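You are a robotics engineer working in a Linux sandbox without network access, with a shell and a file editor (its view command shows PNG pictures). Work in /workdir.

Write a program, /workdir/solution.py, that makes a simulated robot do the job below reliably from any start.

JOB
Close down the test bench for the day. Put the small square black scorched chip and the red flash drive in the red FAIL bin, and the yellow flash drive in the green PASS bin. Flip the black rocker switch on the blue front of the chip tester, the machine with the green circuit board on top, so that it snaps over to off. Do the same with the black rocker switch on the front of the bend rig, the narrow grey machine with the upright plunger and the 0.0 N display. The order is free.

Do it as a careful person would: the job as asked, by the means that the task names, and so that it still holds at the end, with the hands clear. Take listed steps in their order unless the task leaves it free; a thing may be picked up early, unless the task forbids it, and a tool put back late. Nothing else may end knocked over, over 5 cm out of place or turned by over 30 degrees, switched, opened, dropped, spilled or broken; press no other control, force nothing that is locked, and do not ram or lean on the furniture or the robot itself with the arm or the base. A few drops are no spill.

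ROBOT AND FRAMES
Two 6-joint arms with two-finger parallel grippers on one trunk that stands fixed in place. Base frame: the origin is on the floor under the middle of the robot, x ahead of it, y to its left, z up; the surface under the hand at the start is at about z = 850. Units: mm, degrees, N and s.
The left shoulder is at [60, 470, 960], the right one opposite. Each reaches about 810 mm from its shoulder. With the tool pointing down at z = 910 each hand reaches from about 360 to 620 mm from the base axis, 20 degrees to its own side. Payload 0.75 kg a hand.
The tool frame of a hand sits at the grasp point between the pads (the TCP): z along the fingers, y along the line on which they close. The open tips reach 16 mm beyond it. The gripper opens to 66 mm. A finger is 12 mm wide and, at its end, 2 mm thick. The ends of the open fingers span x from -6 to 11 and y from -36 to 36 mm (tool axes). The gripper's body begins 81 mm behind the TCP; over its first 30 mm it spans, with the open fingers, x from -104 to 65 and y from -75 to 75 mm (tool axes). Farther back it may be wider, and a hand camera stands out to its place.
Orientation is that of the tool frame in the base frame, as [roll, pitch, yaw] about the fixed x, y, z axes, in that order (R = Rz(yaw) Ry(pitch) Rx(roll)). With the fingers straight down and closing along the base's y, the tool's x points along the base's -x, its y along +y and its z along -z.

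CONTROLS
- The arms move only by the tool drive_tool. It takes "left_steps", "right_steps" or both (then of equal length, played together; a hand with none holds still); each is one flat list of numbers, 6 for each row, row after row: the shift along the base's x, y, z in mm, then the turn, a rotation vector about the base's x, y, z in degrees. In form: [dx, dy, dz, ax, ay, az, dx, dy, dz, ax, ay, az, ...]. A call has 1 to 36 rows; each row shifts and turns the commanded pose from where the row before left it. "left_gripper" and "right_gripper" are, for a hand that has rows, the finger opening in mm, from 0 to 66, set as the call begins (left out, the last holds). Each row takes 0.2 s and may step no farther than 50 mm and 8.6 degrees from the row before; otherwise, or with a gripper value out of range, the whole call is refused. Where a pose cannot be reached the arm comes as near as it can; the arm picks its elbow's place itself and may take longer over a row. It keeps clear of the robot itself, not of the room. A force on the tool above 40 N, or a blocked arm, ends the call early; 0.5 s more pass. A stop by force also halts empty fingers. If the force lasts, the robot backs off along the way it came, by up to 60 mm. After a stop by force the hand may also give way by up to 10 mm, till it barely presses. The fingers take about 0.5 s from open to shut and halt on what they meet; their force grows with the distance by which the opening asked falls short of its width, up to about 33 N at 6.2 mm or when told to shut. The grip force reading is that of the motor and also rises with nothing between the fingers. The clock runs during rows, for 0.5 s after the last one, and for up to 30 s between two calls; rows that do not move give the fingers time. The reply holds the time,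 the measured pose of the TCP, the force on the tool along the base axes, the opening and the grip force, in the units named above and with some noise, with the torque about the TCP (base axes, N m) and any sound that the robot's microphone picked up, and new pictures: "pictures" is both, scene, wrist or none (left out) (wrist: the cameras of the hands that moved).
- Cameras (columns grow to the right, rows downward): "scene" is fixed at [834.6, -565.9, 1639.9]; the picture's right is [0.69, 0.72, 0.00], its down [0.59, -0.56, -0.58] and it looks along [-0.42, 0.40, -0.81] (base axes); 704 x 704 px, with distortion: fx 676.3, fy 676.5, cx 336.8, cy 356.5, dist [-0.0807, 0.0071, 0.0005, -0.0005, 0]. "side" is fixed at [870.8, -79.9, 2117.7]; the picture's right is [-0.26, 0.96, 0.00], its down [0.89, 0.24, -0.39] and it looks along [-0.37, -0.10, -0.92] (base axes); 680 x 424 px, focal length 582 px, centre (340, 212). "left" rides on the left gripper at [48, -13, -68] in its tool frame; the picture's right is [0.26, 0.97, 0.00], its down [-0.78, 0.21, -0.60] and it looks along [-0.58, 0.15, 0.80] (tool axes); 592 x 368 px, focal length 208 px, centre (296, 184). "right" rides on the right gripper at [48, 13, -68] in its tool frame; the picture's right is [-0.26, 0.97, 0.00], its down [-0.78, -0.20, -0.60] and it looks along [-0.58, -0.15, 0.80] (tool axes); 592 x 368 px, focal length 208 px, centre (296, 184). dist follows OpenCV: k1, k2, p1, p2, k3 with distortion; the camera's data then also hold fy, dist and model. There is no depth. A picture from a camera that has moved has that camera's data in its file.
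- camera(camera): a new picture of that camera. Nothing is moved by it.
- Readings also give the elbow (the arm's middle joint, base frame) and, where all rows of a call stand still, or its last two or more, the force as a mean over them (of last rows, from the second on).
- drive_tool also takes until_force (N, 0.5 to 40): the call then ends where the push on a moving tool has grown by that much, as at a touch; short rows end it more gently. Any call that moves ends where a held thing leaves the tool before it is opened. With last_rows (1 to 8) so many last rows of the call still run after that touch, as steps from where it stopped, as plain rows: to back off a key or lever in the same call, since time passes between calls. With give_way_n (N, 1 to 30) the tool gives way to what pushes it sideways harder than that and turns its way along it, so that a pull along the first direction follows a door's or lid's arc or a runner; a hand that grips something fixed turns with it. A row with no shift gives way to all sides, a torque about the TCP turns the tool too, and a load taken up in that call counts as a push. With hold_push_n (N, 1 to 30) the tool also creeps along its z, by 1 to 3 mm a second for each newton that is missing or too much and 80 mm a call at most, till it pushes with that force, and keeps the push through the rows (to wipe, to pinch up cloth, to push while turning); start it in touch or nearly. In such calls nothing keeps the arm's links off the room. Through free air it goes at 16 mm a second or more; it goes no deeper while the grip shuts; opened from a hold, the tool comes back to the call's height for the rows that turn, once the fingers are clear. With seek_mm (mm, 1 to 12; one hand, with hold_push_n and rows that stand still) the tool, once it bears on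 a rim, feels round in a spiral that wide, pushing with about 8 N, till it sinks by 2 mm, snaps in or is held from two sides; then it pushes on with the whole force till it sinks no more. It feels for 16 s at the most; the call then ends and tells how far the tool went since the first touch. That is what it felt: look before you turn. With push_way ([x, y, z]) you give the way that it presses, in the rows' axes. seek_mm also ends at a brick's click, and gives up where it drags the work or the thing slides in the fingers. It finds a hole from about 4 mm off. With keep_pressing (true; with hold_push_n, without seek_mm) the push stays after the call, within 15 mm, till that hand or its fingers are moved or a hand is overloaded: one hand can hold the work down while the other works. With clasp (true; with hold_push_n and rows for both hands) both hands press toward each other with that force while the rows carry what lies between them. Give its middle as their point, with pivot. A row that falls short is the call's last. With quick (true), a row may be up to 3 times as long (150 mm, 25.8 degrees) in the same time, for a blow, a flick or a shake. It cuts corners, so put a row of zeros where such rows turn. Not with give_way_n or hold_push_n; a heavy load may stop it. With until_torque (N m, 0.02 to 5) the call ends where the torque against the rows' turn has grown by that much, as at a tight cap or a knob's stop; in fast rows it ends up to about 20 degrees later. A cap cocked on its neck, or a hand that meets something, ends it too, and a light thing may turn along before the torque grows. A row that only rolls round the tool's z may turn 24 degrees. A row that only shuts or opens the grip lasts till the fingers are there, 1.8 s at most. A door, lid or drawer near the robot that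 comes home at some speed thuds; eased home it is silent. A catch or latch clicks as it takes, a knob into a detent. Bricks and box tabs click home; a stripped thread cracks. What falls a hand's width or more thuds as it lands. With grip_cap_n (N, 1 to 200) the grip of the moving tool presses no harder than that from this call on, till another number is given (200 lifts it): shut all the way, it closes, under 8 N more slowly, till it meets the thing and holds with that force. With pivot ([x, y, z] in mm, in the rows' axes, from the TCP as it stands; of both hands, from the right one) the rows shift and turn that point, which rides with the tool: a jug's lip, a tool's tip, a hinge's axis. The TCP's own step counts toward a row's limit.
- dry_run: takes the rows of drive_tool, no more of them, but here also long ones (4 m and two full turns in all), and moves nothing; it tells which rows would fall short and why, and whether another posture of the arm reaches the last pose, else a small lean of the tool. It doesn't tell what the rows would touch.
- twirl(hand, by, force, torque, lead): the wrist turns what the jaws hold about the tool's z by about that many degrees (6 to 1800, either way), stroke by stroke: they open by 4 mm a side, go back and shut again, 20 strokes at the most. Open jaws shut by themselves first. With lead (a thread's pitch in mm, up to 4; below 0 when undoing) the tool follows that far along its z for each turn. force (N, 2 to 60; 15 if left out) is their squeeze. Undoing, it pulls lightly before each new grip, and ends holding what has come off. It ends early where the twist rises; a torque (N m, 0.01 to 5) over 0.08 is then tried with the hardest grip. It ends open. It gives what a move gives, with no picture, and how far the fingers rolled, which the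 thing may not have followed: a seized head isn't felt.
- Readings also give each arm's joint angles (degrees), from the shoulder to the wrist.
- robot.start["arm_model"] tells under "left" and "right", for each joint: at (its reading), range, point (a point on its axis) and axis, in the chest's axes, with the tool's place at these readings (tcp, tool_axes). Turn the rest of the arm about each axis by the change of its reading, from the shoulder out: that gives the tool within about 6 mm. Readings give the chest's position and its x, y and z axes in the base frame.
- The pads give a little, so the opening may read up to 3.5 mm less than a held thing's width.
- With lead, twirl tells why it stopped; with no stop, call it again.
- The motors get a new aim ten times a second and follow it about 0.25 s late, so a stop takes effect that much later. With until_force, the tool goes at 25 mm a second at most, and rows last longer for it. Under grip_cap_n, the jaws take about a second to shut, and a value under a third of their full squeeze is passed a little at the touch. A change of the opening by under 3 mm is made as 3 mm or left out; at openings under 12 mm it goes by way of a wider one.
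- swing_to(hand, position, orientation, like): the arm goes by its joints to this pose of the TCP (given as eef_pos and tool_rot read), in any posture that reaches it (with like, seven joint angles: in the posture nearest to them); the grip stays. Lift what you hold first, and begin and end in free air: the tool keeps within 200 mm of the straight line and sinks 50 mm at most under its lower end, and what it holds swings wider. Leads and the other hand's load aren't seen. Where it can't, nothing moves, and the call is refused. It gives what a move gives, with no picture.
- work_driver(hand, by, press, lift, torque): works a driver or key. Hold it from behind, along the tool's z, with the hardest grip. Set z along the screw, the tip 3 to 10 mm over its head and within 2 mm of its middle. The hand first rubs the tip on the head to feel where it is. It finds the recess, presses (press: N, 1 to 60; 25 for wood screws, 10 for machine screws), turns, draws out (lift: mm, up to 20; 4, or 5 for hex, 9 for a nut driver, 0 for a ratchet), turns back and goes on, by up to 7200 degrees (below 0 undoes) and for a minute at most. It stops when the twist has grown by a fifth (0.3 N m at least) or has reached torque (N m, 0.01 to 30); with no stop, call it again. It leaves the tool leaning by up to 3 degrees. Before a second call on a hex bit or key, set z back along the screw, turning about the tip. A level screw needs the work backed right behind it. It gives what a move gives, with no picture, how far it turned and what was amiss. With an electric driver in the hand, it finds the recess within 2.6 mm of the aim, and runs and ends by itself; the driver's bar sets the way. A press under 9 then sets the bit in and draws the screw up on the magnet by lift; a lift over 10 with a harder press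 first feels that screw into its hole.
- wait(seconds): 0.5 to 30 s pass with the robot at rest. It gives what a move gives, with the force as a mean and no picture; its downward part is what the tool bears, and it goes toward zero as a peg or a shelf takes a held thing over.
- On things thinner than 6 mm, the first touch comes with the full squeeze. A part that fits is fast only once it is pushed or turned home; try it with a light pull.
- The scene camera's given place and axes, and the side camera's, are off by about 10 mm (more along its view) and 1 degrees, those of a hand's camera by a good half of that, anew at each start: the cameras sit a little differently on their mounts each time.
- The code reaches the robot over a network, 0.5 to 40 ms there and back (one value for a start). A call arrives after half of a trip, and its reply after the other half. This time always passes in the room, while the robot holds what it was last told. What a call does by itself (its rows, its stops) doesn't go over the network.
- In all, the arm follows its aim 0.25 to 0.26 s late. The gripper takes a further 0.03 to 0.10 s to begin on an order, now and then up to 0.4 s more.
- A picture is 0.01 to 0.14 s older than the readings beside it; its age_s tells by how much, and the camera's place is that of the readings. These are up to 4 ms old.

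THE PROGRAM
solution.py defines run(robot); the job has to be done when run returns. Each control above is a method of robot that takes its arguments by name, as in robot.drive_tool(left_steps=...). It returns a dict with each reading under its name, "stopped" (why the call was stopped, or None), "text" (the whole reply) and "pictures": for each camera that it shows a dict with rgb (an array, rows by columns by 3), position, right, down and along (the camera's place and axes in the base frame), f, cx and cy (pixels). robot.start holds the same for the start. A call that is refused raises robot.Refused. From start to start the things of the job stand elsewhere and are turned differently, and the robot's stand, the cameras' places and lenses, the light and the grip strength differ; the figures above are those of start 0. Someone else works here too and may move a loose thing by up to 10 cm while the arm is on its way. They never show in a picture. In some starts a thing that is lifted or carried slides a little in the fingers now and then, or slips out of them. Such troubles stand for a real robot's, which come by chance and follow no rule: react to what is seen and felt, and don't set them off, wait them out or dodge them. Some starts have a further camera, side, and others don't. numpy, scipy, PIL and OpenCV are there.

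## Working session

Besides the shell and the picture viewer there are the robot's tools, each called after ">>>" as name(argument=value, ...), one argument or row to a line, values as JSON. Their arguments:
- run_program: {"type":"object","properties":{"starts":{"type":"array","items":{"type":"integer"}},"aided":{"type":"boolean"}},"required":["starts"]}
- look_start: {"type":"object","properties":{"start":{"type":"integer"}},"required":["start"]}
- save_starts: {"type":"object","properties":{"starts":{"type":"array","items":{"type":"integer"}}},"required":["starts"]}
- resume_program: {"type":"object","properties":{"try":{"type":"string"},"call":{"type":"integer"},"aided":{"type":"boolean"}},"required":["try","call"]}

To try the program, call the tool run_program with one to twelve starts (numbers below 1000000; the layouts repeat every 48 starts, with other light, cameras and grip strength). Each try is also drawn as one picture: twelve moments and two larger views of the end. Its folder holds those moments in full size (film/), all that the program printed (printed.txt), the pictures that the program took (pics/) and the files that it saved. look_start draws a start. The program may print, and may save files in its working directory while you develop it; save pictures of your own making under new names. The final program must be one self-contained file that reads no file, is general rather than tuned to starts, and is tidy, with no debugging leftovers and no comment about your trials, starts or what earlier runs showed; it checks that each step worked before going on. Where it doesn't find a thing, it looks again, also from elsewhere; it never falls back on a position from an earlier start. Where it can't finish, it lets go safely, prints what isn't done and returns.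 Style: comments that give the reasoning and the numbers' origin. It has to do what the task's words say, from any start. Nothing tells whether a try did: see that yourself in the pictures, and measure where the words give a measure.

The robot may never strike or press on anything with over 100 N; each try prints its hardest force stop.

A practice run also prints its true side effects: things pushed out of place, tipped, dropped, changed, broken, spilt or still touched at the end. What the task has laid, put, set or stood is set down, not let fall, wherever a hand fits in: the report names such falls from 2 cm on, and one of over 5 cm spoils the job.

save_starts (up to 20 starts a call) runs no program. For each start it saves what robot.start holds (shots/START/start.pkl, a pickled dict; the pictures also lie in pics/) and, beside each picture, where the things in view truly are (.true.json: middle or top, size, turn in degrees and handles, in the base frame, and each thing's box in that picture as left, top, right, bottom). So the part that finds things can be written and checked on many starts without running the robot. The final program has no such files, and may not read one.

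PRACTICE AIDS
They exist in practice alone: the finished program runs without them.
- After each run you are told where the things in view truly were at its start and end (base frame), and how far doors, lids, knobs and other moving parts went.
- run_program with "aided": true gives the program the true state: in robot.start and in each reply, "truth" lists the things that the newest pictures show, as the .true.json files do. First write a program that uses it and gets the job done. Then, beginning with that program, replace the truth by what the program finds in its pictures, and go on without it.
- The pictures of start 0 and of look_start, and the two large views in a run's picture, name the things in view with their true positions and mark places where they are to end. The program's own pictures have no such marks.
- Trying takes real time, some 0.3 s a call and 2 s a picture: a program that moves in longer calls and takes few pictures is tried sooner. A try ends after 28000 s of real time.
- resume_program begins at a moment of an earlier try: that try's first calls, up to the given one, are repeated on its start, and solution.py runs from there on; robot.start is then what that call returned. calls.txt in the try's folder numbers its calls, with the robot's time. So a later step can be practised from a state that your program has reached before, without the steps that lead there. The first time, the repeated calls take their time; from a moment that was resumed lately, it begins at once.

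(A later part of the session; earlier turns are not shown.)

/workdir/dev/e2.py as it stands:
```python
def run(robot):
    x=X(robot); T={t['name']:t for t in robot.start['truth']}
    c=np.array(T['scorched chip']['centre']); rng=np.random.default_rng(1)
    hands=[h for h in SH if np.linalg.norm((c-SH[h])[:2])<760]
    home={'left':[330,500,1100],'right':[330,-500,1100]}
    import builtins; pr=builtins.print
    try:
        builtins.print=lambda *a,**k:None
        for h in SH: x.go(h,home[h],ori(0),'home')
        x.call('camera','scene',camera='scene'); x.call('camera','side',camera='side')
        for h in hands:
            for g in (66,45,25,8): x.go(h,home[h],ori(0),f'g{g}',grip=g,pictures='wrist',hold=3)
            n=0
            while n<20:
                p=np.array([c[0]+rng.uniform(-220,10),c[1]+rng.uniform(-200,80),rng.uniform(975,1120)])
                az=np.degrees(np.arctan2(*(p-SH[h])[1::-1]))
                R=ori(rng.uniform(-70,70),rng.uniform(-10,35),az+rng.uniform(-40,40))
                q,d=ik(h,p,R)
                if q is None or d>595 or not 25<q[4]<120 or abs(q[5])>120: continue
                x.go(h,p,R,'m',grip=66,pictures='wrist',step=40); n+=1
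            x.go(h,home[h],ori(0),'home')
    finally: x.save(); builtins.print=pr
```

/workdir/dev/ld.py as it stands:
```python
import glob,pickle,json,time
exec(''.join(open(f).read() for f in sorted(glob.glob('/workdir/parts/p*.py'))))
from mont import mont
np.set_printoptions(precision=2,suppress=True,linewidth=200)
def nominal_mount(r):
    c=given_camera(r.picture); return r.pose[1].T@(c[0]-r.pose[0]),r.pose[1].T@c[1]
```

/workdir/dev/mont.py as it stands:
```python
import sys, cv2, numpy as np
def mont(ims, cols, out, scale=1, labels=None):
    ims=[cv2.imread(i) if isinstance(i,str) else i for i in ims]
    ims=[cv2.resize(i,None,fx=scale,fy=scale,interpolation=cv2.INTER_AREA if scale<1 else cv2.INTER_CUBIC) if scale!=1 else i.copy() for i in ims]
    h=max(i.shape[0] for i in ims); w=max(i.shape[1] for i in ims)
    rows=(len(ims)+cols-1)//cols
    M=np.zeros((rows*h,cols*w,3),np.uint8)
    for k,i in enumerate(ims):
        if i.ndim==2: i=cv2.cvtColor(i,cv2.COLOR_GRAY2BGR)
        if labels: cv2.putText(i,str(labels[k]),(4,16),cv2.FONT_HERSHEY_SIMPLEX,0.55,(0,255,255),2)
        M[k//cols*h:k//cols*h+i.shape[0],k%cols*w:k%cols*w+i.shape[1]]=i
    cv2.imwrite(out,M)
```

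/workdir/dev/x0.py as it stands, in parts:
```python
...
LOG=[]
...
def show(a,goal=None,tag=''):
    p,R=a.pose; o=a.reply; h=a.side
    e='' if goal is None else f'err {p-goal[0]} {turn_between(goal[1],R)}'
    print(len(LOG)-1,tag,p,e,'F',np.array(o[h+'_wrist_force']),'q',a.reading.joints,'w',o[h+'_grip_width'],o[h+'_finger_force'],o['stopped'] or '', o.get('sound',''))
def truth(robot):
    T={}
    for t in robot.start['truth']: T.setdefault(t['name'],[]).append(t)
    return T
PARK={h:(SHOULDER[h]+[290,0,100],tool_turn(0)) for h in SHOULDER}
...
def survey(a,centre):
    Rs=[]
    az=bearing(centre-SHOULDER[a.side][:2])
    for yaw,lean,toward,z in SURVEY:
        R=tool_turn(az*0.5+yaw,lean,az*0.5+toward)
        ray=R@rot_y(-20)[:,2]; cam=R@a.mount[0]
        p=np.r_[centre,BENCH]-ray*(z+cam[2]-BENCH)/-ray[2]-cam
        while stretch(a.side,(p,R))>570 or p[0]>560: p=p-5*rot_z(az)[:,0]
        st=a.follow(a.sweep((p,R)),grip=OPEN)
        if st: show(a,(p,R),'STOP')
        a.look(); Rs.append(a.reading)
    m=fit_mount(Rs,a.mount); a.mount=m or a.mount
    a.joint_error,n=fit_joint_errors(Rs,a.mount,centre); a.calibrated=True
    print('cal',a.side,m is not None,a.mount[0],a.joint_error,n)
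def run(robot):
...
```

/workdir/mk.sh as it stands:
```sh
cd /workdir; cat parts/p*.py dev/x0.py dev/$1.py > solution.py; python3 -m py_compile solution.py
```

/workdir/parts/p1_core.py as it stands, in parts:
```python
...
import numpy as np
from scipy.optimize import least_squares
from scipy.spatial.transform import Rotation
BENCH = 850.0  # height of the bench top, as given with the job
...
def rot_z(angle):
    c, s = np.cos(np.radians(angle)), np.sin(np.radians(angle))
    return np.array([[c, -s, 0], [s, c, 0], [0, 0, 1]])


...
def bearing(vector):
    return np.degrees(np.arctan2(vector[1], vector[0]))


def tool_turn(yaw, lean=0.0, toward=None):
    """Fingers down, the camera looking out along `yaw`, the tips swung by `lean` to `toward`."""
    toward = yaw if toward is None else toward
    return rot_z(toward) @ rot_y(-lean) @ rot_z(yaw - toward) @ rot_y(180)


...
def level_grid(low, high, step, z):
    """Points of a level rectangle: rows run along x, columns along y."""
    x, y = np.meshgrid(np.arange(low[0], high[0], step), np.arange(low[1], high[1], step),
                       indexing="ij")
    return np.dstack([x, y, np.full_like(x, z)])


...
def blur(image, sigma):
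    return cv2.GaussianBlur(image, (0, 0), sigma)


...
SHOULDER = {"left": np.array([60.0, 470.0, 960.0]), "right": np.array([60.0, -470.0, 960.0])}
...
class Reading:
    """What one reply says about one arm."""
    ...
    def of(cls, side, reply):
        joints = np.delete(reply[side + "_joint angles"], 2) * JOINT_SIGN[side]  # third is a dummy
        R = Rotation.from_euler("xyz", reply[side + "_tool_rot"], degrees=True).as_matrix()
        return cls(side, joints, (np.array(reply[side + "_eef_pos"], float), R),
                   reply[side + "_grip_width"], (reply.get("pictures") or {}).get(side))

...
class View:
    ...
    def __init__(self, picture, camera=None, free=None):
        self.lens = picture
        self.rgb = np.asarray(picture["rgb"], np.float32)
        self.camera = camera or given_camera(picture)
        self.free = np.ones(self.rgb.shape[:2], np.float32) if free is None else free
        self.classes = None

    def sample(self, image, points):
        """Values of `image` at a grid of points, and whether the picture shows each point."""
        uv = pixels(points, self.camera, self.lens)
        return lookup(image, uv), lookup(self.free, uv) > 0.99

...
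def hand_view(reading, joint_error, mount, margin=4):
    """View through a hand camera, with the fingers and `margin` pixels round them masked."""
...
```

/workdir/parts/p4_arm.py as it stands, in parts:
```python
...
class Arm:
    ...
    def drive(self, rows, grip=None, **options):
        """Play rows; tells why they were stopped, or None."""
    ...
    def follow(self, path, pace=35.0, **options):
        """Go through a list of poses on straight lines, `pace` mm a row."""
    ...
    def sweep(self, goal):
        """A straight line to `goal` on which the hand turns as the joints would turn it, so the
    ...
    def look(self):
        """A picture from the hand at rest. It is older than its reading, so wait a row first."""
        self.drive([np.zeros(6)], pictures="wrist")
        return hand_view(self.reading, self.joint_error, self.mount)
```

View /workdir/v/a.png

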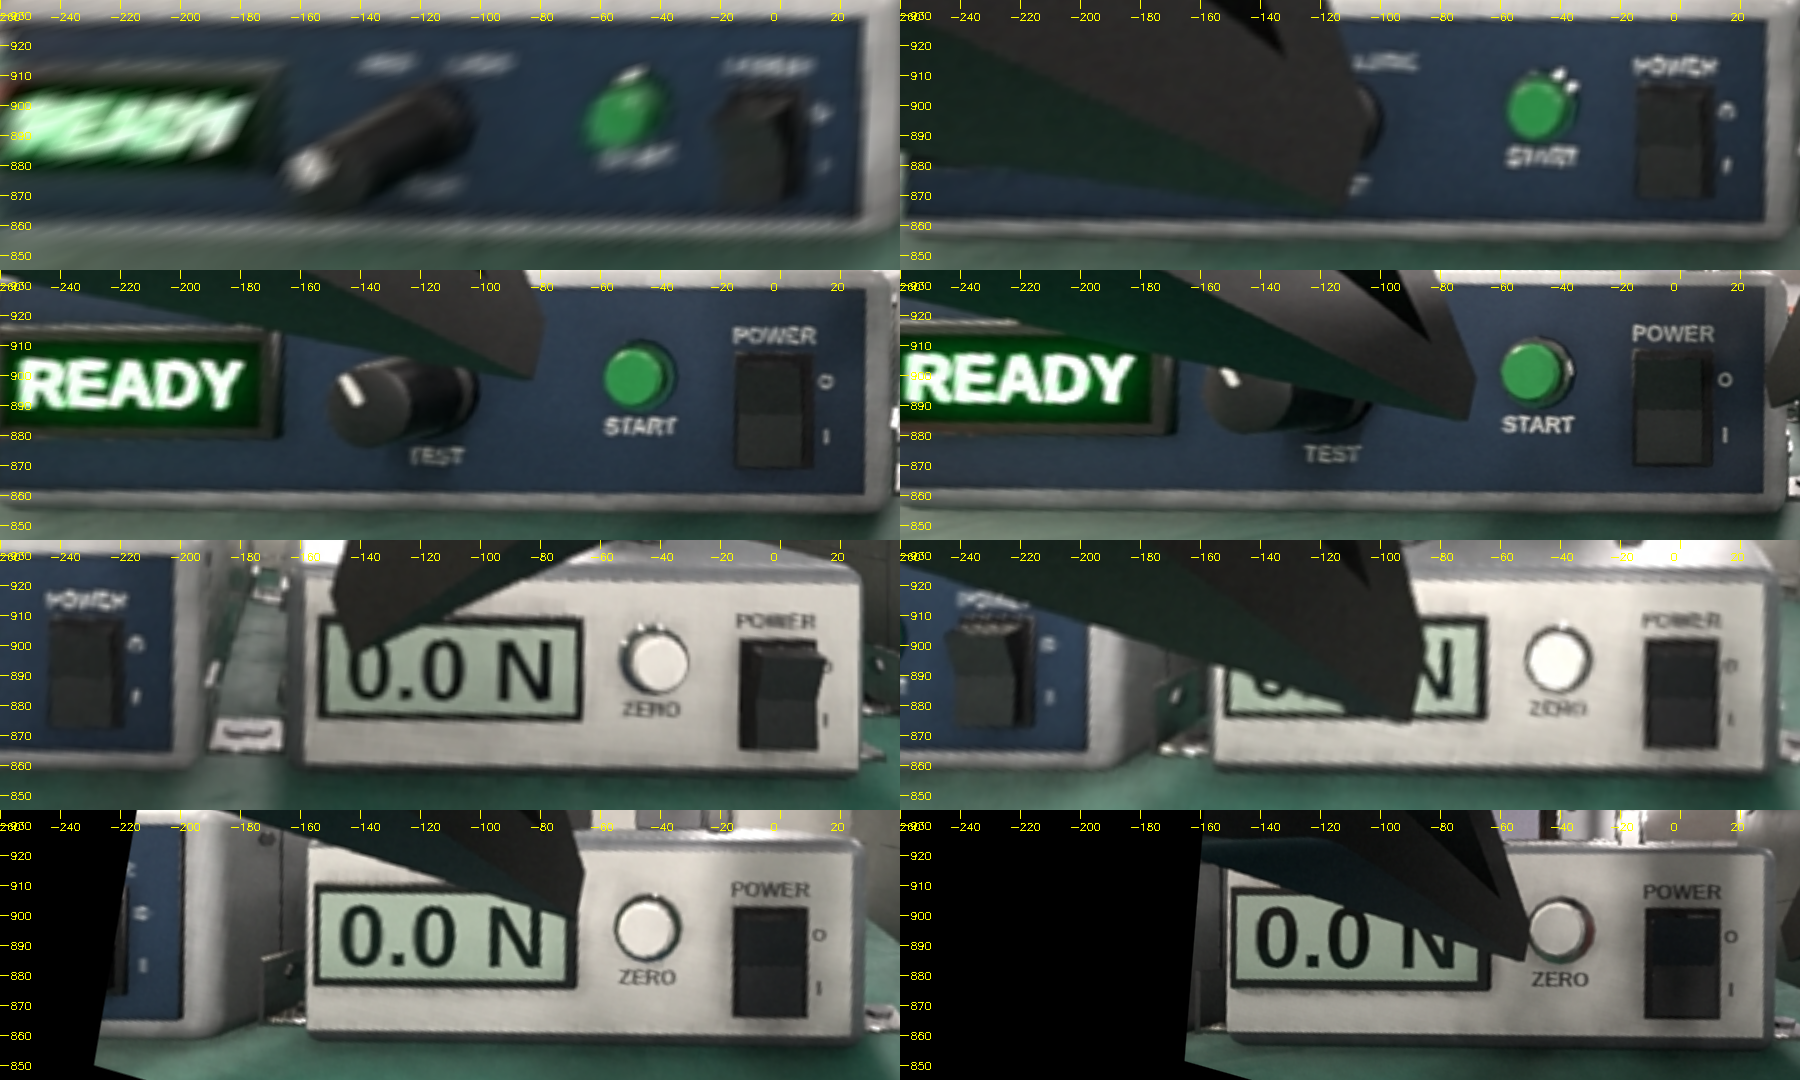

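```bash
cd /workdir; cat > parts/p3b_panel.py <<'E'


# ---------------------------------------------------------------- finding the switches

@dataclass(frozen=True)
class Machine:
    """A front panel as a drawing, measured in pictures that were unwarped onto its plane.

    Each shape is (left, right, bottom, top, how far it stands out, colour), counted from the
    middle of the rocker; later ones cover earlier ones. Squares are drawn as discs, and a shape
    without a colour is left out of the comparison because its look changes.
    """
    name: str
    level: float  # the rocker's pivot above the bench
    shapes: tuple


INK, STEEL, MAT = (35, 36, 36), (135, 135, 135), (45, 85, 70)
TESTER = Machine("chip tester", 38.0, (
    (-160, 37, -38, -32, 0, MAT), (-160, 37, -33, 47, 0, STEEL),
    (-160, 30.5, -27.5, 40.5, 0, (35, 55, 80)), (-150, -92, -22, 30, 0, None),  # the dial
    (-14, 14, 22.5, 27.5, 0, (110, 120, 135)), (-56, -32, -7.5, -2.5, 0, (110, 120, 135)),
    (-53.5, -34.5, 1.5, 20.5, 4, (50, 150, 75)), (-12.5, 12.5, -18.5, 18.5, 2, INK)))
RIG = Machine("bend rig", 33.0, (
    (-154, 29, -33, -25, 0, MAT), (-154, 29, -25, 37, 0, (175, 175, 170)),
    (-152, -64, -8, 26, 0, INK), (-149, -67, -5, 23, 0, (135, 150, 135)),
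    (-142, -72, -1, 19, 0, None), (-13, 13, 22, 27, 0, (115, 115, 112)),
    (-52.5, -29.5, -0.5, 22.5, 1, (85, 90, 85)), (-50.5, -31.5, 1.5, 20.5, 3, (220, 220, 215)),
    (-12.5, 12.5, -18.5, 18.5, 2, INK)))


@dataclass
class Panel:
    machine: Machine
    place: np.ndarray  # middle of the rocker on the panel's face, x, y and z
    yaw: float  # direction into the panel
    score: float


def shade(rgb):
    """On a log scale, a change of light only adds a constant."""
    return np.log(np.asarray(rgb, np.float32) + 12)


def drawing(machine, step, left):
    """Points of a panel (into it, to the left, up) right of `left`, and their shades."""
    fine = 0.5
    u, z = np.meshgrid(np.arange(left, 40, fine), np.arange(-40, 50, fine))
    paint, known, out = np.zeros(u.shape + (3,), np.float32), np.zeros(u.shape), np.zeros(u.shape)
    for u0, u1, z0, z1, proud, colour in machine.shapes:
        du, dz = (2 * u - u0 - u1) / (u1 - u0), (2 * z - z0 - z1) / (z1 - z0)
        inside = (np.hypot(du, dz) if u1 - u0 == z1 - z0 else np.maximum(abs(du), abs(dz))) < 1
        paint[inside], known[inside], out[inside] = shade(colour or 0), bool(colour), proud
    soft = blur(known, step / fine / 2)
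    paint = blur(paint * known[..., None], step / fine / 2) / np.maximum(soft, 1e-3)[..., None]
    keep = np.zeros(u.shape, bool)
    keep[::int(step / fine), ::int(step / fine)] = True
    keep &= soft > 0.75
    return np.c_[-out[keep], -u[keep], z[keep]], paint[keep]


def likeness(views, points, paint):
    """How like the drawing each row of points looks: a correlation of shades for each view.

    A view counts by the share of the panel that it shows, and a glimpse alone scores low.
    """
    total, weight = 0, 0
    for view in views:
        seen, shown = view.sample(view.shades, points)
        w = shown[..., None] / np.maximum(3 * shown.sum(1), 1)[:, None, None]
        a, b = (x - (w * x).sum((1, 2), keepdims=True) for x in (seen, paint))
        ab, aa, bb = ((w * x).sum((1, 2)) for x in (a * b, a * a, b * b))
        share = shown.mean(1) ** 2
        total, weight = total + share * ab / np.sqrt((aa + 0.01) * (bb + 0.01)), weight + share
    return total / np.maximum(weight, 0.3 * len(views) ** 0.5)


def refine_panel(views, panel, step=3.0, left=-160.0, yaw_too=True):
    """Shift, and unless told otherwise turn, a panel's drawing till it fits best."""
    points, paint = drawing(panel.machine, step, left)

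    def moved(x):
        return panel.place + x[:3], panel.yaw + (x[3] / 2 if yaw_too else 0)

    def cost(x):
        place, yaw = moved(x)
        # The calibration gets heights right to about 3 mm; this keeps depth and height apart.
        doubt = 0.002 * ((place[2] - BENCH - panel.machine.level) / 3) ** 2
        return doubt - likeness(views, (place + points @ rot_z(yaw).T)[None], paint)[0]

    n = 4 if yaw_too else 3
    start = np.r_[np.zeros((1, n)), 2 * step * np.eye(n)]
    fit = minimize(cost, start[0], method="Nelder-Mead",
                   options={"initial_simplex": start, "xatol": 0.1, "fatol": 1e-4})
    return Panel(panel.machine, *moved(fit.x), -fit.fun)


def find_panel(views, machine, low=(560, -900), high=(900, 900)):
    """Search a machine's front, which faces the robot, between two corners on the bench."""
    points, paint = drawing(machine, 8.0, -160)
    places = level_grid(low, high, 8.0, BENCH + machine.level)
    score = np.array([likeness(views, row[:, None] + points, paint) for row in places])
    peaks = np.argwhere(score == cv2.dilate(score, np.ones((7, 7))))
    peaks = sorted(map(tuple, peaks), key=lambda cell: -score[cell])[:3]
    tries = [refine_panel(views, Panel(machine, places[cell], 0.0, 0.0), 6.0) for cell in peaks]
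    return refine_panel(views, max(tries, key=lambda panel: panel.score))
E
mv parts/p3_see.py parts/p3a_see.py
python3 - <<'E'
s=open('/workdir/parts/p1_core.py').read()
s=s.replace('import least_squares','import least_squares, minimize').replace('''        self.camera = camera or given''','''        self.shades = shade(blur(self.rgb, 0.6))
        self.camera = camera or given''')
open('/workdir/parts/p1_core.py','w').write(s)
E
cd dev; cat > t_pan.py <<'E'
from ld import *
L,C=pickle.load(open('../runs/005_start0/log.pkl','rb')); e,m=C['right']
V={i:hand_view(Reading.of('right',L[i][2]),e,m) for i in (4,6,8,10,12,14,49,52,54,60,63,65)}
for M,ids in((TESTER,(49,52,54)),(RIG,(49,60,63,65))):
    t=time.time(); p=find_panel([V[i] for i in (4,6,8,10,12,14)],M); print(M.name,p.place,p.yaw,p.score,time.time()-t)
    for i in ids:
        q=refine_panel([V[i]],p); r=refine_panel([V[i]],q,1.5,-62,False); print('  ',i,q.place,round(q.yaw,1),round(q.score,2),r.place,round(r.score,2))
for d in pickle.load(open('wv.pkl','rb')):
    V=[hand_view(Reading.of(d['h'],o),d['e'],d['m']) for o in d['o']]
    for M in(TESTER,RIG):
        T=[t for t in d['T'] if t['name']==M.name+' power switch'][0]
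        for k in(0,6,12):
            p=find_panel(V[k:k+6],M); print(d['run'],d['h'],M.name,p.place-T['centre'],round(p.yaw-bearing(T['axis'])-90,1),round(p.score,2))
E
python3 t_pan.py
```

```text
chip tester [ 746.97 -161.15  887.19] 3.188004133239284 0.8161341883784492 2.3056328296661377
   49 [ 746.69 -163.41  887.77] 2.4 0.82 [ 745.5  -163.35  888.17] 0.82
   52 [ 744.7  -162.47  888.33] 2.4 0.8 [ 743.02 -163.52  888.85] 0.81
   54 [ 744.   -161.81  888.93] 3.1 0.75 [ 742.92 -163.22  889.1 ] 0.75
bend rig [ 756.09 -396.76  882.56] 3.299915035336465 0.8535534592224593 1.642611026763916
   49 [ 753.07 -396.37  883.06] 2.8 0.88 [ 754.89 -397.32  882.7 ] 0.9
   60 [ 754.91 -397.27  882.86] 2.6 0.91 [ 754.37 -397.08  883.31] 0.92
   63 [ 751.69 -393.34  884.92] 3.3 0.88 [ 753.01 -393.41  884.3 ] 0.92
   65 [ 752.04 -397.87  884.52] 4.0 0.86 [ 752.05 -397.44  884.11] 0.9
004_start1 right chip tester [ 5.9  -9.38 -1.15] -1.6 0.77
004_start1 right chip tester [ 5.4  -8.75 -1.81] -1.4 0.83
004_start1 right chip tester [  6.84 -10.93  -2.06] -1.1 0.83
004_start1 right bend rig [-2.74 -9.77 -0.08] -0.8 0.82
004_start1 right bend rig [-1.83 -8.94 -0.61] -0.9 0.83
004_start1 right bend rig [ -0.16 -11.71  -1.92] -0.9 0.84
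004_start3 left chip tester [  6.21 -18.02  -5.46] -1.0 0.83
004_start3 left chip tester [  2.76 -19.46  -2.99] -0.7 0.81
004_start3 left chip tester [  6.01 -16.87  -5.97] -1.3 0.81
004_start3 left bend rig [ -6.62 -20.81  -1.71] -1.2 0.81
004_start3 left bend rig [ -8.16 -19.07  -0.39] -0.8 0.85
004_start3 left bend rig [ -5.02 -18.74  -2.75] -0.8 0.78
004_start3 right chip tester [10.46 -8.29 -2.24] -0.8 0.84
004_start3 right chip tester [10.8  -8.9  -1.63] -0.7 0.85
004_start3 right chip tester [10.94 -7.58 -2.28] -0.9 0.85
004_start3 right bend rig [ 5.27 -8.36 -0.62] 0.3 0.84
004_start3 right bend rig [ 7.72 -9.29 -1.44] 0.4 0.86
004_start3 right bend rig [ 5.14 -8.32 -0.64] 0.1 0.85
004_start13 left chip tester [  6.76 -13.45  -0.68] -0.8 0.82
004_start13 left chip tester [  8.12 -10.7   -2.  ] -1.0 0.83
004_start13 left chip tester [  9.65 -11.46  -0.8 ] -0.7 0.79
004_start13 left bend rig [  0.64 -12.84   1.33] -0.1 0.81
004_start13 left bend rig [ -0.55 -12.49   1.36] -0.7 0.83
004_start13 left bend rig [  3.27 -13.48   0.22] -0.8 0.84
```

```bash
cd /workdir; python3 - <<'E'
s=open('dev/x0.py').read()
s=s.replace("LOG=[]\n","LOG=[]\nimport builtins\ndef dbg(*a):\n    with open('dbg.txt','a') as f: builtins.print(*a,file=f)\n").replace("    print(len(LOG)","    dbg(len(LOG)").replace("    print('cal'","    a.views=[hand_view(r,a.joint_error,a.mount) for r in Rs]\n    dbg('cal'")
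s=s.replace("o.get('sound','')","[l for l in o['text'].split('\\n') if 'sound' in l or 'heard' in l or 'click' in l] or ''")
open('dev/x0.py','w').write(s)
E
cat > dev/x2.py <<'E'
def exp(robot,arms):
    T=truth(robot); chip=np.array(T['scorched chip'][0]['centre'][:2])
    for a in arms.values(): a.follow(a.sweep(PARK[a.side]))
    NOSE=np.array([-3,0,16.])
    for M in(RIG,TESTER):
        n=M.name+' power switch'
        c=np.array(T[n][0]['centre']) if n in T else np.r_[chip+[180,80 if M is TESTER else -150],888]
        a=min(arms.values(),key=lambda a:np.linalg.norm((c-SHOULDER[a.side])[:2]))
        if not a.calibrated: survey(a,chip+[20,-90])
        P=find_panel(a.views,M); dbg(M.name,P.place,P.yaw,P.score)
        az=bearing(P.place-SHOULDER[a.side]); d=rot_z(az)[:,0]
        dist=np.linalg.norm((P.place-SHOULDER[a.side])[:2]); lean=60 if dist<775 else 73; dbg('dist',dist)
        R=tool_turn(az,lean)
        def at(back,up=0): return P.place+[0,0,10+up]-back*d-R@NOSE,R
        a.follow(a.sweep(at(130,70)),grip=66); show(a,at(130,70),'far')
        for back,up in((70,15),(40,0)):
            a.follow([at(back,up)]); show(a,at(back,up),'near'); P=refine_panel([a.look()],P,1.5,-62,False); dbg('   ',P.place,P.score)
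        a.follow([at(30)],grip=0); a.drive([[0]*6]*2); show(a,at(30),'shut')
        a.follow([at(18)],pace=5); show(a,at(18),'18')
        for i in range(14):
            a.drive([list(1.5*d)+[0]*3]*2+[[0]*6],pictures='wrist' if i>2 else 'none'); p,Rr=a.pose
            st=[t['now'] for t in a.reply.get('truth',[]) if t['name']==n]
            show(a,None,f'push {(p+Rr@NOSE-P.place)@rot_z(az)} {st}')
            if st and st[0]<-5 or a.reply['stopped']: break
        dbg(a.reply['text'][-300:])
        a.follow([at(40)],pace=10); a.drive([[0]*6]*3,grip=66); a.look(); show(a,at(40),'back')
        a.follow([at(70,15)]); a.look(); a.follow([at(150,90)]); a.follow(a.sweep(PARK[a.side]))
E
sh mk.sh x2
```

```text
(no output)
```

>>> run_program(
  starts=[0,6],
  aided=true,
)

```text
start 0: the program ran to its end; ended at 84 s after 53 calls; force stops 0; side effects: none; picture: runs/006_start0/film.png
truly, at the start (base frame, mm): chip tester power switch middle [739.0, -152.0, 888.0], turned to 7.0 degrees (shut -7.0, open 7.0); bend rig power switch middle [755.0, -385.0, 883.0], turned to 7.0 degrees (shut -7.0, open 7.0); flash drive middle [282.0, -280.0, 855.0], turned 124.0 degrees; fail bin middle [398.0, -372.0, 875.0], turned -160.0 degrees; flash drive middle [476.0, -247.0, 855.0], turned -8.0 degrees; pass bin middle [323.0, 10.0, 875.0], turned 142.0 degrees; scorched chip middle [562.0, -230.0, 852.0], turned -172.0 degrees; flash module middle [555.0, -495.0, 851.0], turned -81.0 degrees; test board middle [565.0, -349.0, 852.0], turned -83.0 degrees; flash module middle [609.0, -486.0, 851.0], turned -92.0 degrees; memory card middle [567.0, -594.0, 852.0], turned -76.0 degrees; test bench drives drawer middle [372.0, -155.0, 667.0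], slid to 0.0 (shut 0.0, open 380.0); test board middle [670.0, -347.0, 852.0], turned -90.0 degrees; memory module middle [681.0, -506.0, 852.0], turned -84.0 degrees; bend rig zero button middle [754.0, -343.0, 894.0], slid to -0.0 (shut 0.0, open 2.0); cleanroom wiper middle [611.0, -720.0, 853.0], its own corners [[551.0, -673.0, 851.0], [550.0, -679.0, 851.0], [555.0, -680.0, 852.0], [561.0, -676.0, 854.0]], 30% lying open
truly, at the end (base frame, mm): chip tester power switch middle [739.0, -152.0, 888.0], turned to -7.0 degrees (shut -7.0, open 7.0); bend rig power switch middle [755.0, -385.0, 883.0], turned to -7.0 degrees (shut -7.0, open 7.0); flash drive middle [282.0, -280.0, 855.0], turned 124.0 degrees; fail bin middle [398.0, -372.0, 875.0], turned -160.0 degrees; flash drive middle [476.0, -247.0, 855.0], turned -8.0 degrees; pass bin middle [323.0, 10.0, 875.0], turned 142.0 degrees; scorched chip middle [562.0, -230.0, 852.0], turned -172.0 degrees; flash module middle [555.0, -495.0, 851.0], turned -81.0 degrees; test board middle [565.0, -349.0, 852.0], turned -83.0 degrees; memory card middle [567.0, -594.0, 852.0], turned -76.0 degrees; flash module middle [609.0, -486.0, 851.0], turned -92.0 degrees; memory module middle [681.0, -506.0, 852.0], turned -84.0 degrees; test board middle [670.0, -347.0, 852.0], turned -90.0 degrees; cleanroom wiper middle [611.0, -720.0, 853.0], its own corners [[551.0, -673.0, 851.0], [550.0, -679.0, 851.0], [555.0, -680.0, 852.0], [561.0, -676.0, 854.0]], 30% lying open; log book middle [641.0, 215.0, 874.0], turned -84.0 degrees; log book middle [641.0, 215.0, 858.0], turned -83.0 degrees
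truly, parts that move: chip tester power switch turns from -7 (shut) to 7 (open) degrees: 7 at the start, -7 to 7 on the way, -7 at the end; bend rig power switch turns from -7 (shut) to 7 (open) degrees: 7 at the start, -7 to 7 on the way, -7 at the end; test bench drives drawer slides from 0 (shut) to 380 (open) mm: 0 at the start, 0 to 0 on the way, 0 at the end; bend rig zero button slides from 0 (shut) to 2 (open) mm: -0 at the start, -0 to -0 on the way, -0 at the end; bend rig ram slides from 0 (shut) to 20 (open) mm: -0 at the start, -0 to -0 on the way, -0 at the end; chip tester start button slides from 0 (shut) to 2 (open) mm: -0 at the start, -0 to -0 on the way, -0 at the end; chip tester test dial turns from -30 (shut) to 30 (open) degrees: -30 at the start, -30 to -30 on the way, -30 at the end; desiccator door turns from 0 (shut) to 105 (open) degrees: 0 at the start, 0 to 0 on the way, 0 at the end

start 6: the program ran to its end; ended at 78 s after 52 calls; force stops 1, the hardest at 40 N; side effects: none; picture: runs/006_start6/film.png
truly, at the start (base frame, mm): chip tester power switch middle [768.0, -81.0, 888.0], turned to 7.0 degrees (shut -7.0, open 7.0); bend rig power switch middle [786.0, -314.0, 883.0], turned to 7.0 degrees (shut -7.0, open 7.0); flash drive middle [365.0, -166.0, 855.0], turned -130.0 degrees; fail bin middle [395.0, -338.0, 875.0], turned 74.0 degrees; flash drive middle [544.0, -192.0, 855.0], turned 73.0 degrees; pass bin middle [396.0, 49.0, 875.0], turned -114.0 degrees; scorched chip middle [588.0, -179.0, 852.0], turned 132.0 degrees; test board middle [618.0, -291.0, 852.0], turned -83.0 degrees; flash module middle [608.0, -437.0, 851.0], turned -81.0 degrees; flash module middle [663.0,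 -428.0, 851.0], turned -92.0 degrees; memory card middle [621.0, -536.0, 852.0], turned -76.0 degrees; chip tester test dial middle [754.0, 28.0, 894.0], turned to -30.0 degrees (shut -30.0, open 30.0); test board middle [723.0, -288.0, 852.0], turned -90.0 degrees; log book middle [669.0, 286.0, 874.0], turned -84.0 degrees; chip tester start button middle [767.0, -37.0, 899.0], slid to -0.0 (shut 0.0, open 2.0); log book middle [668.0, 286.0, 858.0], turned -83.0 degrees
truly, at the end (base frame, mm): chip tester power switch middle [768.0, -81.0, 888.0], turned to -7.0 degrees (shut -7.0, open 7.0); bend rig power switch middle [786.0, -314.0, 883.0], turned to -7.0 degrees (shut -7.0, open 7.0); flash drive middle [365.0, -166.0, 855.0], turned -130.0 degrees; fail bin middle [395.0, -338.0, 875.0], turned 74.0 degrees; flash drive middle [544.0, -192.0, 855.0], turned 73.0 degrees; pass bin middle [396.0, 49.0, 875.0], turned -114.0 degrees; scorched chip middle [588.0, -179.0, 852.0], turned 132.0 degrees; test board middle [618.0, -291.0, 852.0], turned -83.0 degrees; test board middle [723.0, -288.0, 852.0], turned -90.0 degrees; plastic tweezers middle [746.0, -130.0, 854.0], turned -78.0 degrees; bend rig zero button middle [785.0, -272.0, 894.0], slid to -0.0 (shut 0.0, open 2.0); chip tester start button middle [767.0, -37.0, 899.0], slid to -0.0 (shut 0.0, open 2.0); flash module middle [608.0, -437.0, 851.0], turned -81.0 degrees; flash module middle [663.0, -428.0, 851.0], turned -92.0 degrees; chip tester test dial middle [754.0, 28.0, 894.0], turned to -30.0 degrees (shut -30.0, open 30.0); bend rig ram middle [879.0, -241.0, 1113.0], slid to -0.0 (shut 0.0, open 20.0)
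truly, parts that move: chip tester power switch turns from -7 (shut) to 7 (open) degrees: 7 at the start, -7 to 7 on the way, -7 at the end; bend rig power switch turns from -7 (shut) to 7 (open) degrees: 7 at the start, -7 to 7 on the way, -7 at the end; chip tester test dial turns from -30 (shut) to 30 (open) degrees: -30 at the start, -30 to -30 on the way, -30 at the end; chip tester start button slides from 0 (shut) to 2 (open) mm: -0 at the start, -0 to -0 on the way, -0 at the end; bend rig zero button slides from 0 (shut) to 2 (open) mm: -0 at the start, -0 to -0 on the way, -0 at the end; bend rig ram slides from 0 (shut) to 20 (open) mm: -0 at the start, -0 to -0 on the way, -0 at the end; desiccator door turns from 0 (shut) to 105 (open) degrees: 0 at the start, 0 to 0 on the way, 0 at the end; chip tester socket lid turns from 0 (shut) to 105 (open) degrees: -0 at the start, -0 to -0 on the way, -0 at the end
```

```bash
cd /workdir; cat runs/006_start*/dbg.txt | sed 's/  */ /g'
```

```text
cal right True [ 44.7 9.1 -69.4] [ 0. 0.1 0. -2.9 1.9 -0.4] 357
bend rig [ 755. -397.4 882.9] 3.219348290296831 0.8522671510068971
dist 698.7382543391712
15 far [ 616.2 -404.6 969.6] err [5.8 7.9 1.3] [-3.4 -1.7 2.6] F [ 4.1 -1.8 6.4] q [ 6.7 15.1 108.8 4.8 -7.1 -5.6] w 66.0 0.1 
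16 near [ 663.2 -402.2 903.5] err [-6.9 4.1 -9.8] [0.2 0.9 0. ] F [-15.4 -1.9 3.5] q [ 6.4 29.4 98.6 4.5 -9.3 -0.7] w 66.0 0.1 
 [ 752.4 -398.7 883.5] 0.9094755019943739
18 near [ 699.2 -404.8 898.9] err [ 1.9 -0.3 -0. ] [-0.2 -0.4 0.1] F [-20.1 -0.8 1.3] q [ 5.8 35.4 89.4 2.3 -7.2 0.6] w 66.0 0.0 
 [ 751.5 -398.8 883.7] 0.8978995630573081
21 shut [ 705.9 -404.4 898.9] err [-0.5 -0.9 -0.2] [-0.1 -0.2 -0. ] F [-20.1 -0.1 2.9] q [ 5.7 36.5 87.2 1.5 -5.9 1.6] w 0.0 25.7 
22 18 [ 718.2 -403.9 899.1] err [-0.1 -1.6 0. ] [ 0.2 -0. -0.5] F [-19.7 -0.5 1.3] q [ 5.7 38.4 83.3 6.5 -3.8 -2.9] w 0.0 25.8 
23 push [-15.8 -1.3 10.2] [7.0] [ 720.6 -403.3 899.3] F [-20.1 -0.2 1.6] q [ 5.8 38.9 82.4 7.4 -3.4 -3.8] w 0.0 25.5 
24 push [-12.2 -1.2 10.6] [7.0] [ 724.2 -402.7 899.7] F [-21. -0.4 2.9] q [ 5.8 39.5 81.3 9.4 -2.9 -5.7] w 0.0 25.7 
25 push [-9.2 -0.4 9.7] [7.0] [ 727.1 -401.6 898.9] F [-21. 1.4 2.5] q [ 5.8 40. 80.3 11.1 -2.3 -7.5] w 0.0 26.5 
26 push [-6.2 0.6 10. ] [7.0] [ 730. -400.4 899.1] F [-21.3 2. 2.2] q [ 5.9 40.5 79.3 12.5 -1.9 -8.9] w 0.0 26.0 
27 push [-3. 1. 9.8] [-7.0] [ 733.1 -399.7 898.9] F [-20.4 3.2 4.2] q [ 5.9 41.1 78.2 14.4 -1.5 -10.8] w 0.0 25.6 ['heard: click']
right_finger_force: 25.6
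right_joint angles: [5.9, 41.1, 0.0, 78.2, 14.4, -1.5, -10.8]
right_elbow: [301.0, -445.0, 1146.8]
right joints allow a turn about the tool's z of: [310.0, -220.0]
chest position: [-0.1, 0.0, 960.0]
chest axes: [[1.0, 0.0, 0.0], [0.0, 1.0, 0.0], [0.0, 0.0, 1.0]]
heard: click
30 back [ 698.9 -406.8 880.6] err [ 2.4 -2.3 -18.6] [-0.5 1.8 -0.2] F [20. 1.2 -5.3] q [ 5.6 37.2 88.6 4. -6.1 -1. ] w 66.0 0.1 
chip tester [ 746.4 -161.8 887.3] 2.926313701398643 0.8200642004772897
dist 752.3977050475382
35 far [ 597.3 -221.8 969.3] err [-16.5 -0.5 -3.4] [-1.2 2.1 3.5] F [-13.3 -3.9 5.2] q [ 23.6 20.3 98.3 43.3 3. -42.2] w 66.0 0.1 
36 near [ 652.1 -201.3 930.3] err [-16.4 -4.6 12.6] [-0.1 0.5 1.6] F [-13.3 -2.8 8.1] q [ 23.8 33.5 85.4 52.7 0.5 -50.3] w 66.0 0.0 
 [ 746. -164.3 890. ] 0.8121106214239211
38 near [ 692.6 -186.8 901.6] err [-2.8 0.2 -3.7] [ 1.2 -0.4 1. ] F [-15.3 0.6 7.7] q [ 23.5 43.8 73. 43.5 1. -40.2] w 66.0 0.0 
 [ 745.6 -162.6 890.8] 0.7585708097367868
41 shut [ 709.7 -190.4 907.3] err [ 5.5 -9.2 1.1] [-2.1 0.1 -3.3] F [-17.6 -13.4 2.6] q [ 24.4 46.4 65.8 -22. 7.6 25.1] w 0.0 26.1 
42 18 [ 711.2 -170.4 903.7] err [-4. 5.8 -2.5] [0.3 0.6 1.3] F [-23.1 -6.1 3.3] q [24.3 48.6 62.4 10.3 7.6 -7. ] w 0.0 25.4 
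43 push [-15.5 7. 9. ] [7.0] [ 714.8 -169.2 905.2] F [-24.6 -8.2 1.4] q [24.3 49.3 60.8 9.3 8.1 -6. ] w 0.0 25.6 
44 push [-12.1 6.7 9.2] [7.0] [ 718. -168.1 905.4] F [-25.6 -8.7 1.9] q [24.3 50.1 59.3 8.5 8.8 -5.2] w 0.0 25.6 
45 push [-10.5 6.8 8.8] [5.8] [ 719.5 -167.3 905.1] F [-29.1 -11.1 2.6] q [24.3 50.6 58.3 8.3 9.5 -5. ] w 0.0 26.4 
46 push [-7.6 6. 8.9] [-7.0] [ 722.4 -166.8 905.2] F [-36. -14.6 2.9] q [24.3 51.3 56.8 7.7 10.4 -4.4] w 0.0 25.9 ['heard: click']
orce: 25.9
right_joint angles: [24.3, 51.3, 0.0, 56.8, 7.7, 10.4, -4.4]
right_elbow: [307.0, -358.0, 1101.0]
right joints allow a turn about the tool's z of: [180.0, -170.0]
chest position: [-0.4, -0.1, 960.0]
chest axes: [[1.0, 0.0, 0.0004], [0.0, 1.0, 0.0001], [-0.0004, -0.0001, 1.0]]
heard: click
49 back [ 695.6 -183.9 882.7] err [ 0.5 1.4 -23.5] [-0.6 1.7 0.1] F [11.6 6.1 -8.7] q [24.2 46.5 70. 3.7 3.2 -0.4] w 66.0 0.1 
cal right True [ 47.6 17.2 -76.1] [ 0. -0.2 0.5 1.8 1.9 -2. ] 252
bend rig [ 783. -306.4 883.3] 4.9498468694141495 0.8566870543234234
dist 741.2901341607591
15 far [ 641.7 -356.6 970.6] err [ 0.4 -18.1 1.9] [-1.8 3.1 -5. ] F [1.3 3.1 3.6] q [ 12.6 20.7 96.7 -40.9 5.5 42.6] w 66.0 0.1 
16 near [ 668. -341.6 936. ] err [-31.7 -16.3 22.4] [-1.3 2.5 -2.4] F [-12. -5.9 6. ] q [ 12.7 28.5 91.5 -47.1 1.5 47.9] w 66.0 0.1 
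 [ 786.1 -308.5 888.2] 0.9062432114567265
18 near [ 732.2 -321.2 900.4] err [ 0.1 -0.5 -3.1] [ 0.3 -1.3 -0.9] F [-11. -4.9 9.9] q [ 12.7 43.3 74.5 -57.1 -1. 57.7] w 66.0 0.0 
 [ 783.5 -307. 886.3] 0.8687443307799747
21 shut [ 733.5 -319.4 902. ] err [-5.7 -2.4 0.3] [ 0.2 -1.8 -0.5] F [-10.7 -4.4 11. ] q [ 12.7 43.5 74.1 -69.4 -1.3 69.7] w 0.0 24.7 
22 18 [ 754.4 -309.1 909.8] err [3.5 5.3 8.1] [ 1.3 -1.6 1.6] F [-21.5 -0.2 3.4] q [ 12.4 47.3 65.2 -160.1 -7.8 160.3] w 0.0 25.2 
23 push [-9.8 5.5 19.4] [7.0] [ 757.7 -307.8 910.6] F [-22.3 -0.1 3.3] q [ 12.4 47.9 63.8 -160.8 -8.4 161. ] w 0.0 25.2 
24 push [-6.3 5.7 19.9] [7.0] [ 761. -306.9 911.1] F [-23.1 -2.2 3. ] q [ 12.4 48.6 62.4 -162.3 -9.1 162.4] w 0.0 24.8 
25 push [-3.7 5.3 19.1] [-7.0] [ 763.7 -306.7 910.3] F [-23.4 -1.4 3.4] q [ 12.4 49.3 61.2 -163.1 -9.7 163.3] w 0.0 25.1 ['heard: click']
ght_finger_force: 25.1
right_joint angles: [12.4, 49.3, 0.0, 61.2, -163.1, -9.7, 163.3]
right_elbow: [320.1, -412.8, 1110.2]
right joints allow a turn about the tool's z of: [10.0, -340.0]
chest position: [-0.0, 0.0, 960.0]
chest axes: [[1.0, 0.0, 0.0], [0.0, 1.0, 0.0], [0.0, 0.0, 1.0]]
heard: click
28 back [ 728. -319.3 877.3] err [ -1.5 -0. -24.4] [-0.5 1.9 0.4] F [3.6 0.5 2. ] q [ 12.6 45.1 74. -172.8 -4.5 172.7] w 66.0 0.0 
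chip tester [768.5 -72.8 887.6] 4.292968591458532 0.8612992812671035
dist 812.2273170028055
33 far [ 634.8 -148.8 968.8] err [-6.1 -4.6 -0.7] [-1.7 2.7 -0.3] F [-14.7 -9.4 0.9] q [ 29.3 31.9 86.8 1. -10.8 -0.8] w 66.0 0.1 
34 near [ 692.6 -115.4 913.6] err [-0.7 -0.5 -0.8] [-0. -0.1 0. ] F [-19.1 -11. 3.7] q [ 29.2 49.8 67. -1.8 -12.1 1.9] w 66.0 0.2 
 [762.9 -72.1 888.3] 0.8016160302095553
36 near [ 714.6 -101.3 899.3] err [ 0.7 -1.7 -0.9] [ 0. -0.1 0. ] F [-24.5 -14.4 3.4] q [29.4 57. 55.5 0.1 -7.9 0.1] w 66.0 0.1 
 [764.5 -71.5 888.1] 0.739427980098398
39 shut [724.5 -93.5 899.3] err [ 0.4 0.6 -0.6] [0.1 0.1 0.2] F [-9.9 -4.9 4.9] q [29.5 60.3 48.8 -0.7 -4.3 1.1] w 0.0 25.8 
40 18 [733.7 -88.2 900.1] err [-1. 0. 0.2] [ 0.2 -0. 0.2] F [-26.8 -18.3 3.5] q [29.5 63.5 42.2 -1.9 -1.1 2.3] w 0.0 25.7 
41 push [-16.2 1. 10.1] [7.0] [735.7 -86.6 899.9] F [-26.6 -20.4 4.8] q [29.5 64.5 40.3 -2.8 -0.2 3.2] w 0.0 25.9 
42 push [-11.8 0.7 10.4] [7.0] [739.8 -84.6 900.3] F [-28.8 -21. 3.3] q [29.5 66.2 36.6 -2.6 1.8 2.9] w 0.0 26.3 
43 push [-8.7 2.6 10.4] [7.0] [741.5 -81.5 900.3] F [-27.6 -22.2 3.6] q [29.7 67.5 34. -3.7 3.2 4. ] w 0.0 26.4 
44 push [-5.8 5.6 9.3] [6.2] [742.6 -77.5 899.2] F [-31.4 -23.2 4.2] q [29.9 69.2 30.8 -3.4 4.9 3.8] w 0.0 25.6 
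45 push [-5.4 5.4 5.3] [-7.0] [743.1 -77.4 895.2] F [21.2 15.2 -2.8] q [29.9 69.8 30.2 -3.3 4.8 3.6] w 0.0 0.1 stopped in row 3 (right hand): the force on the tool passed its limit at 40 N (the readings are from after the stop); the commanded pose is now the measured one ['heard: click']
ition: [-0.0, 0.0, 960.0]
chest axes: [[1.0, 0.0, 0.0], [0.0, 1.0, 0.0], [0.0, 0.0, 1.0]]
heard: click
stops so far: 1, the hardest at 40 N
stopped in row 3 (right hand): the force on the tool passed its limit at 40 N (the readings are from after the stop); the commanded pose is now the measured one
48 back [712.8 -97.7 886.8] err [ -2.7 1.3 -13.1] [-0.7 1.1 0.3] F [22.1 13.6 -7.3] q [29.8 58.3 54.6 1.4 -6.8 -1.2] w 65.8 0.2 
```

```bash
cd /workdir/dev; python3 - <<'E'
from ld import *
ims=[]
L,C=pickle.load(open('../runs/006_start0/log.pkl','rb'))
ims+=[L[i][2]['pictures']['right']['rgb'][::-1,::-1,::-1] for i in (19,27,32,39,46,51)]
print(L[27][2].keys()); print(L[27][2].get('heard'))
L,C=pickle.load(open('../runs/006_start6/log.pkl','rb'))
ims+=[L[i][2]['pictures']['right']['rgb'][::-1,::-1,::-1] for i in (37,44,50)]
mont(ims,3,'../v/a.png')
E
```

```text
dict_keys(['stopped', 'text', 'clock', 'left_eef_pos', 'left_tool_rot', 'left_wrist_force', 'left_wrist_torque', 'left_grip_width', 'left_finger_force', 'left_joint angles', 'left_elbow', 'right_eef_pos', 'right_tool_rot', 'right_wrist_force', 'right_wrist_torque', 'right_grip_width', 'right_finger_force', 'right_joint angles', 'right_elbow', "right joints allow a turn about the tool's z of", 'chest position', 'chest axes', 'heard', 'truth', 'pictures'])
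click
```

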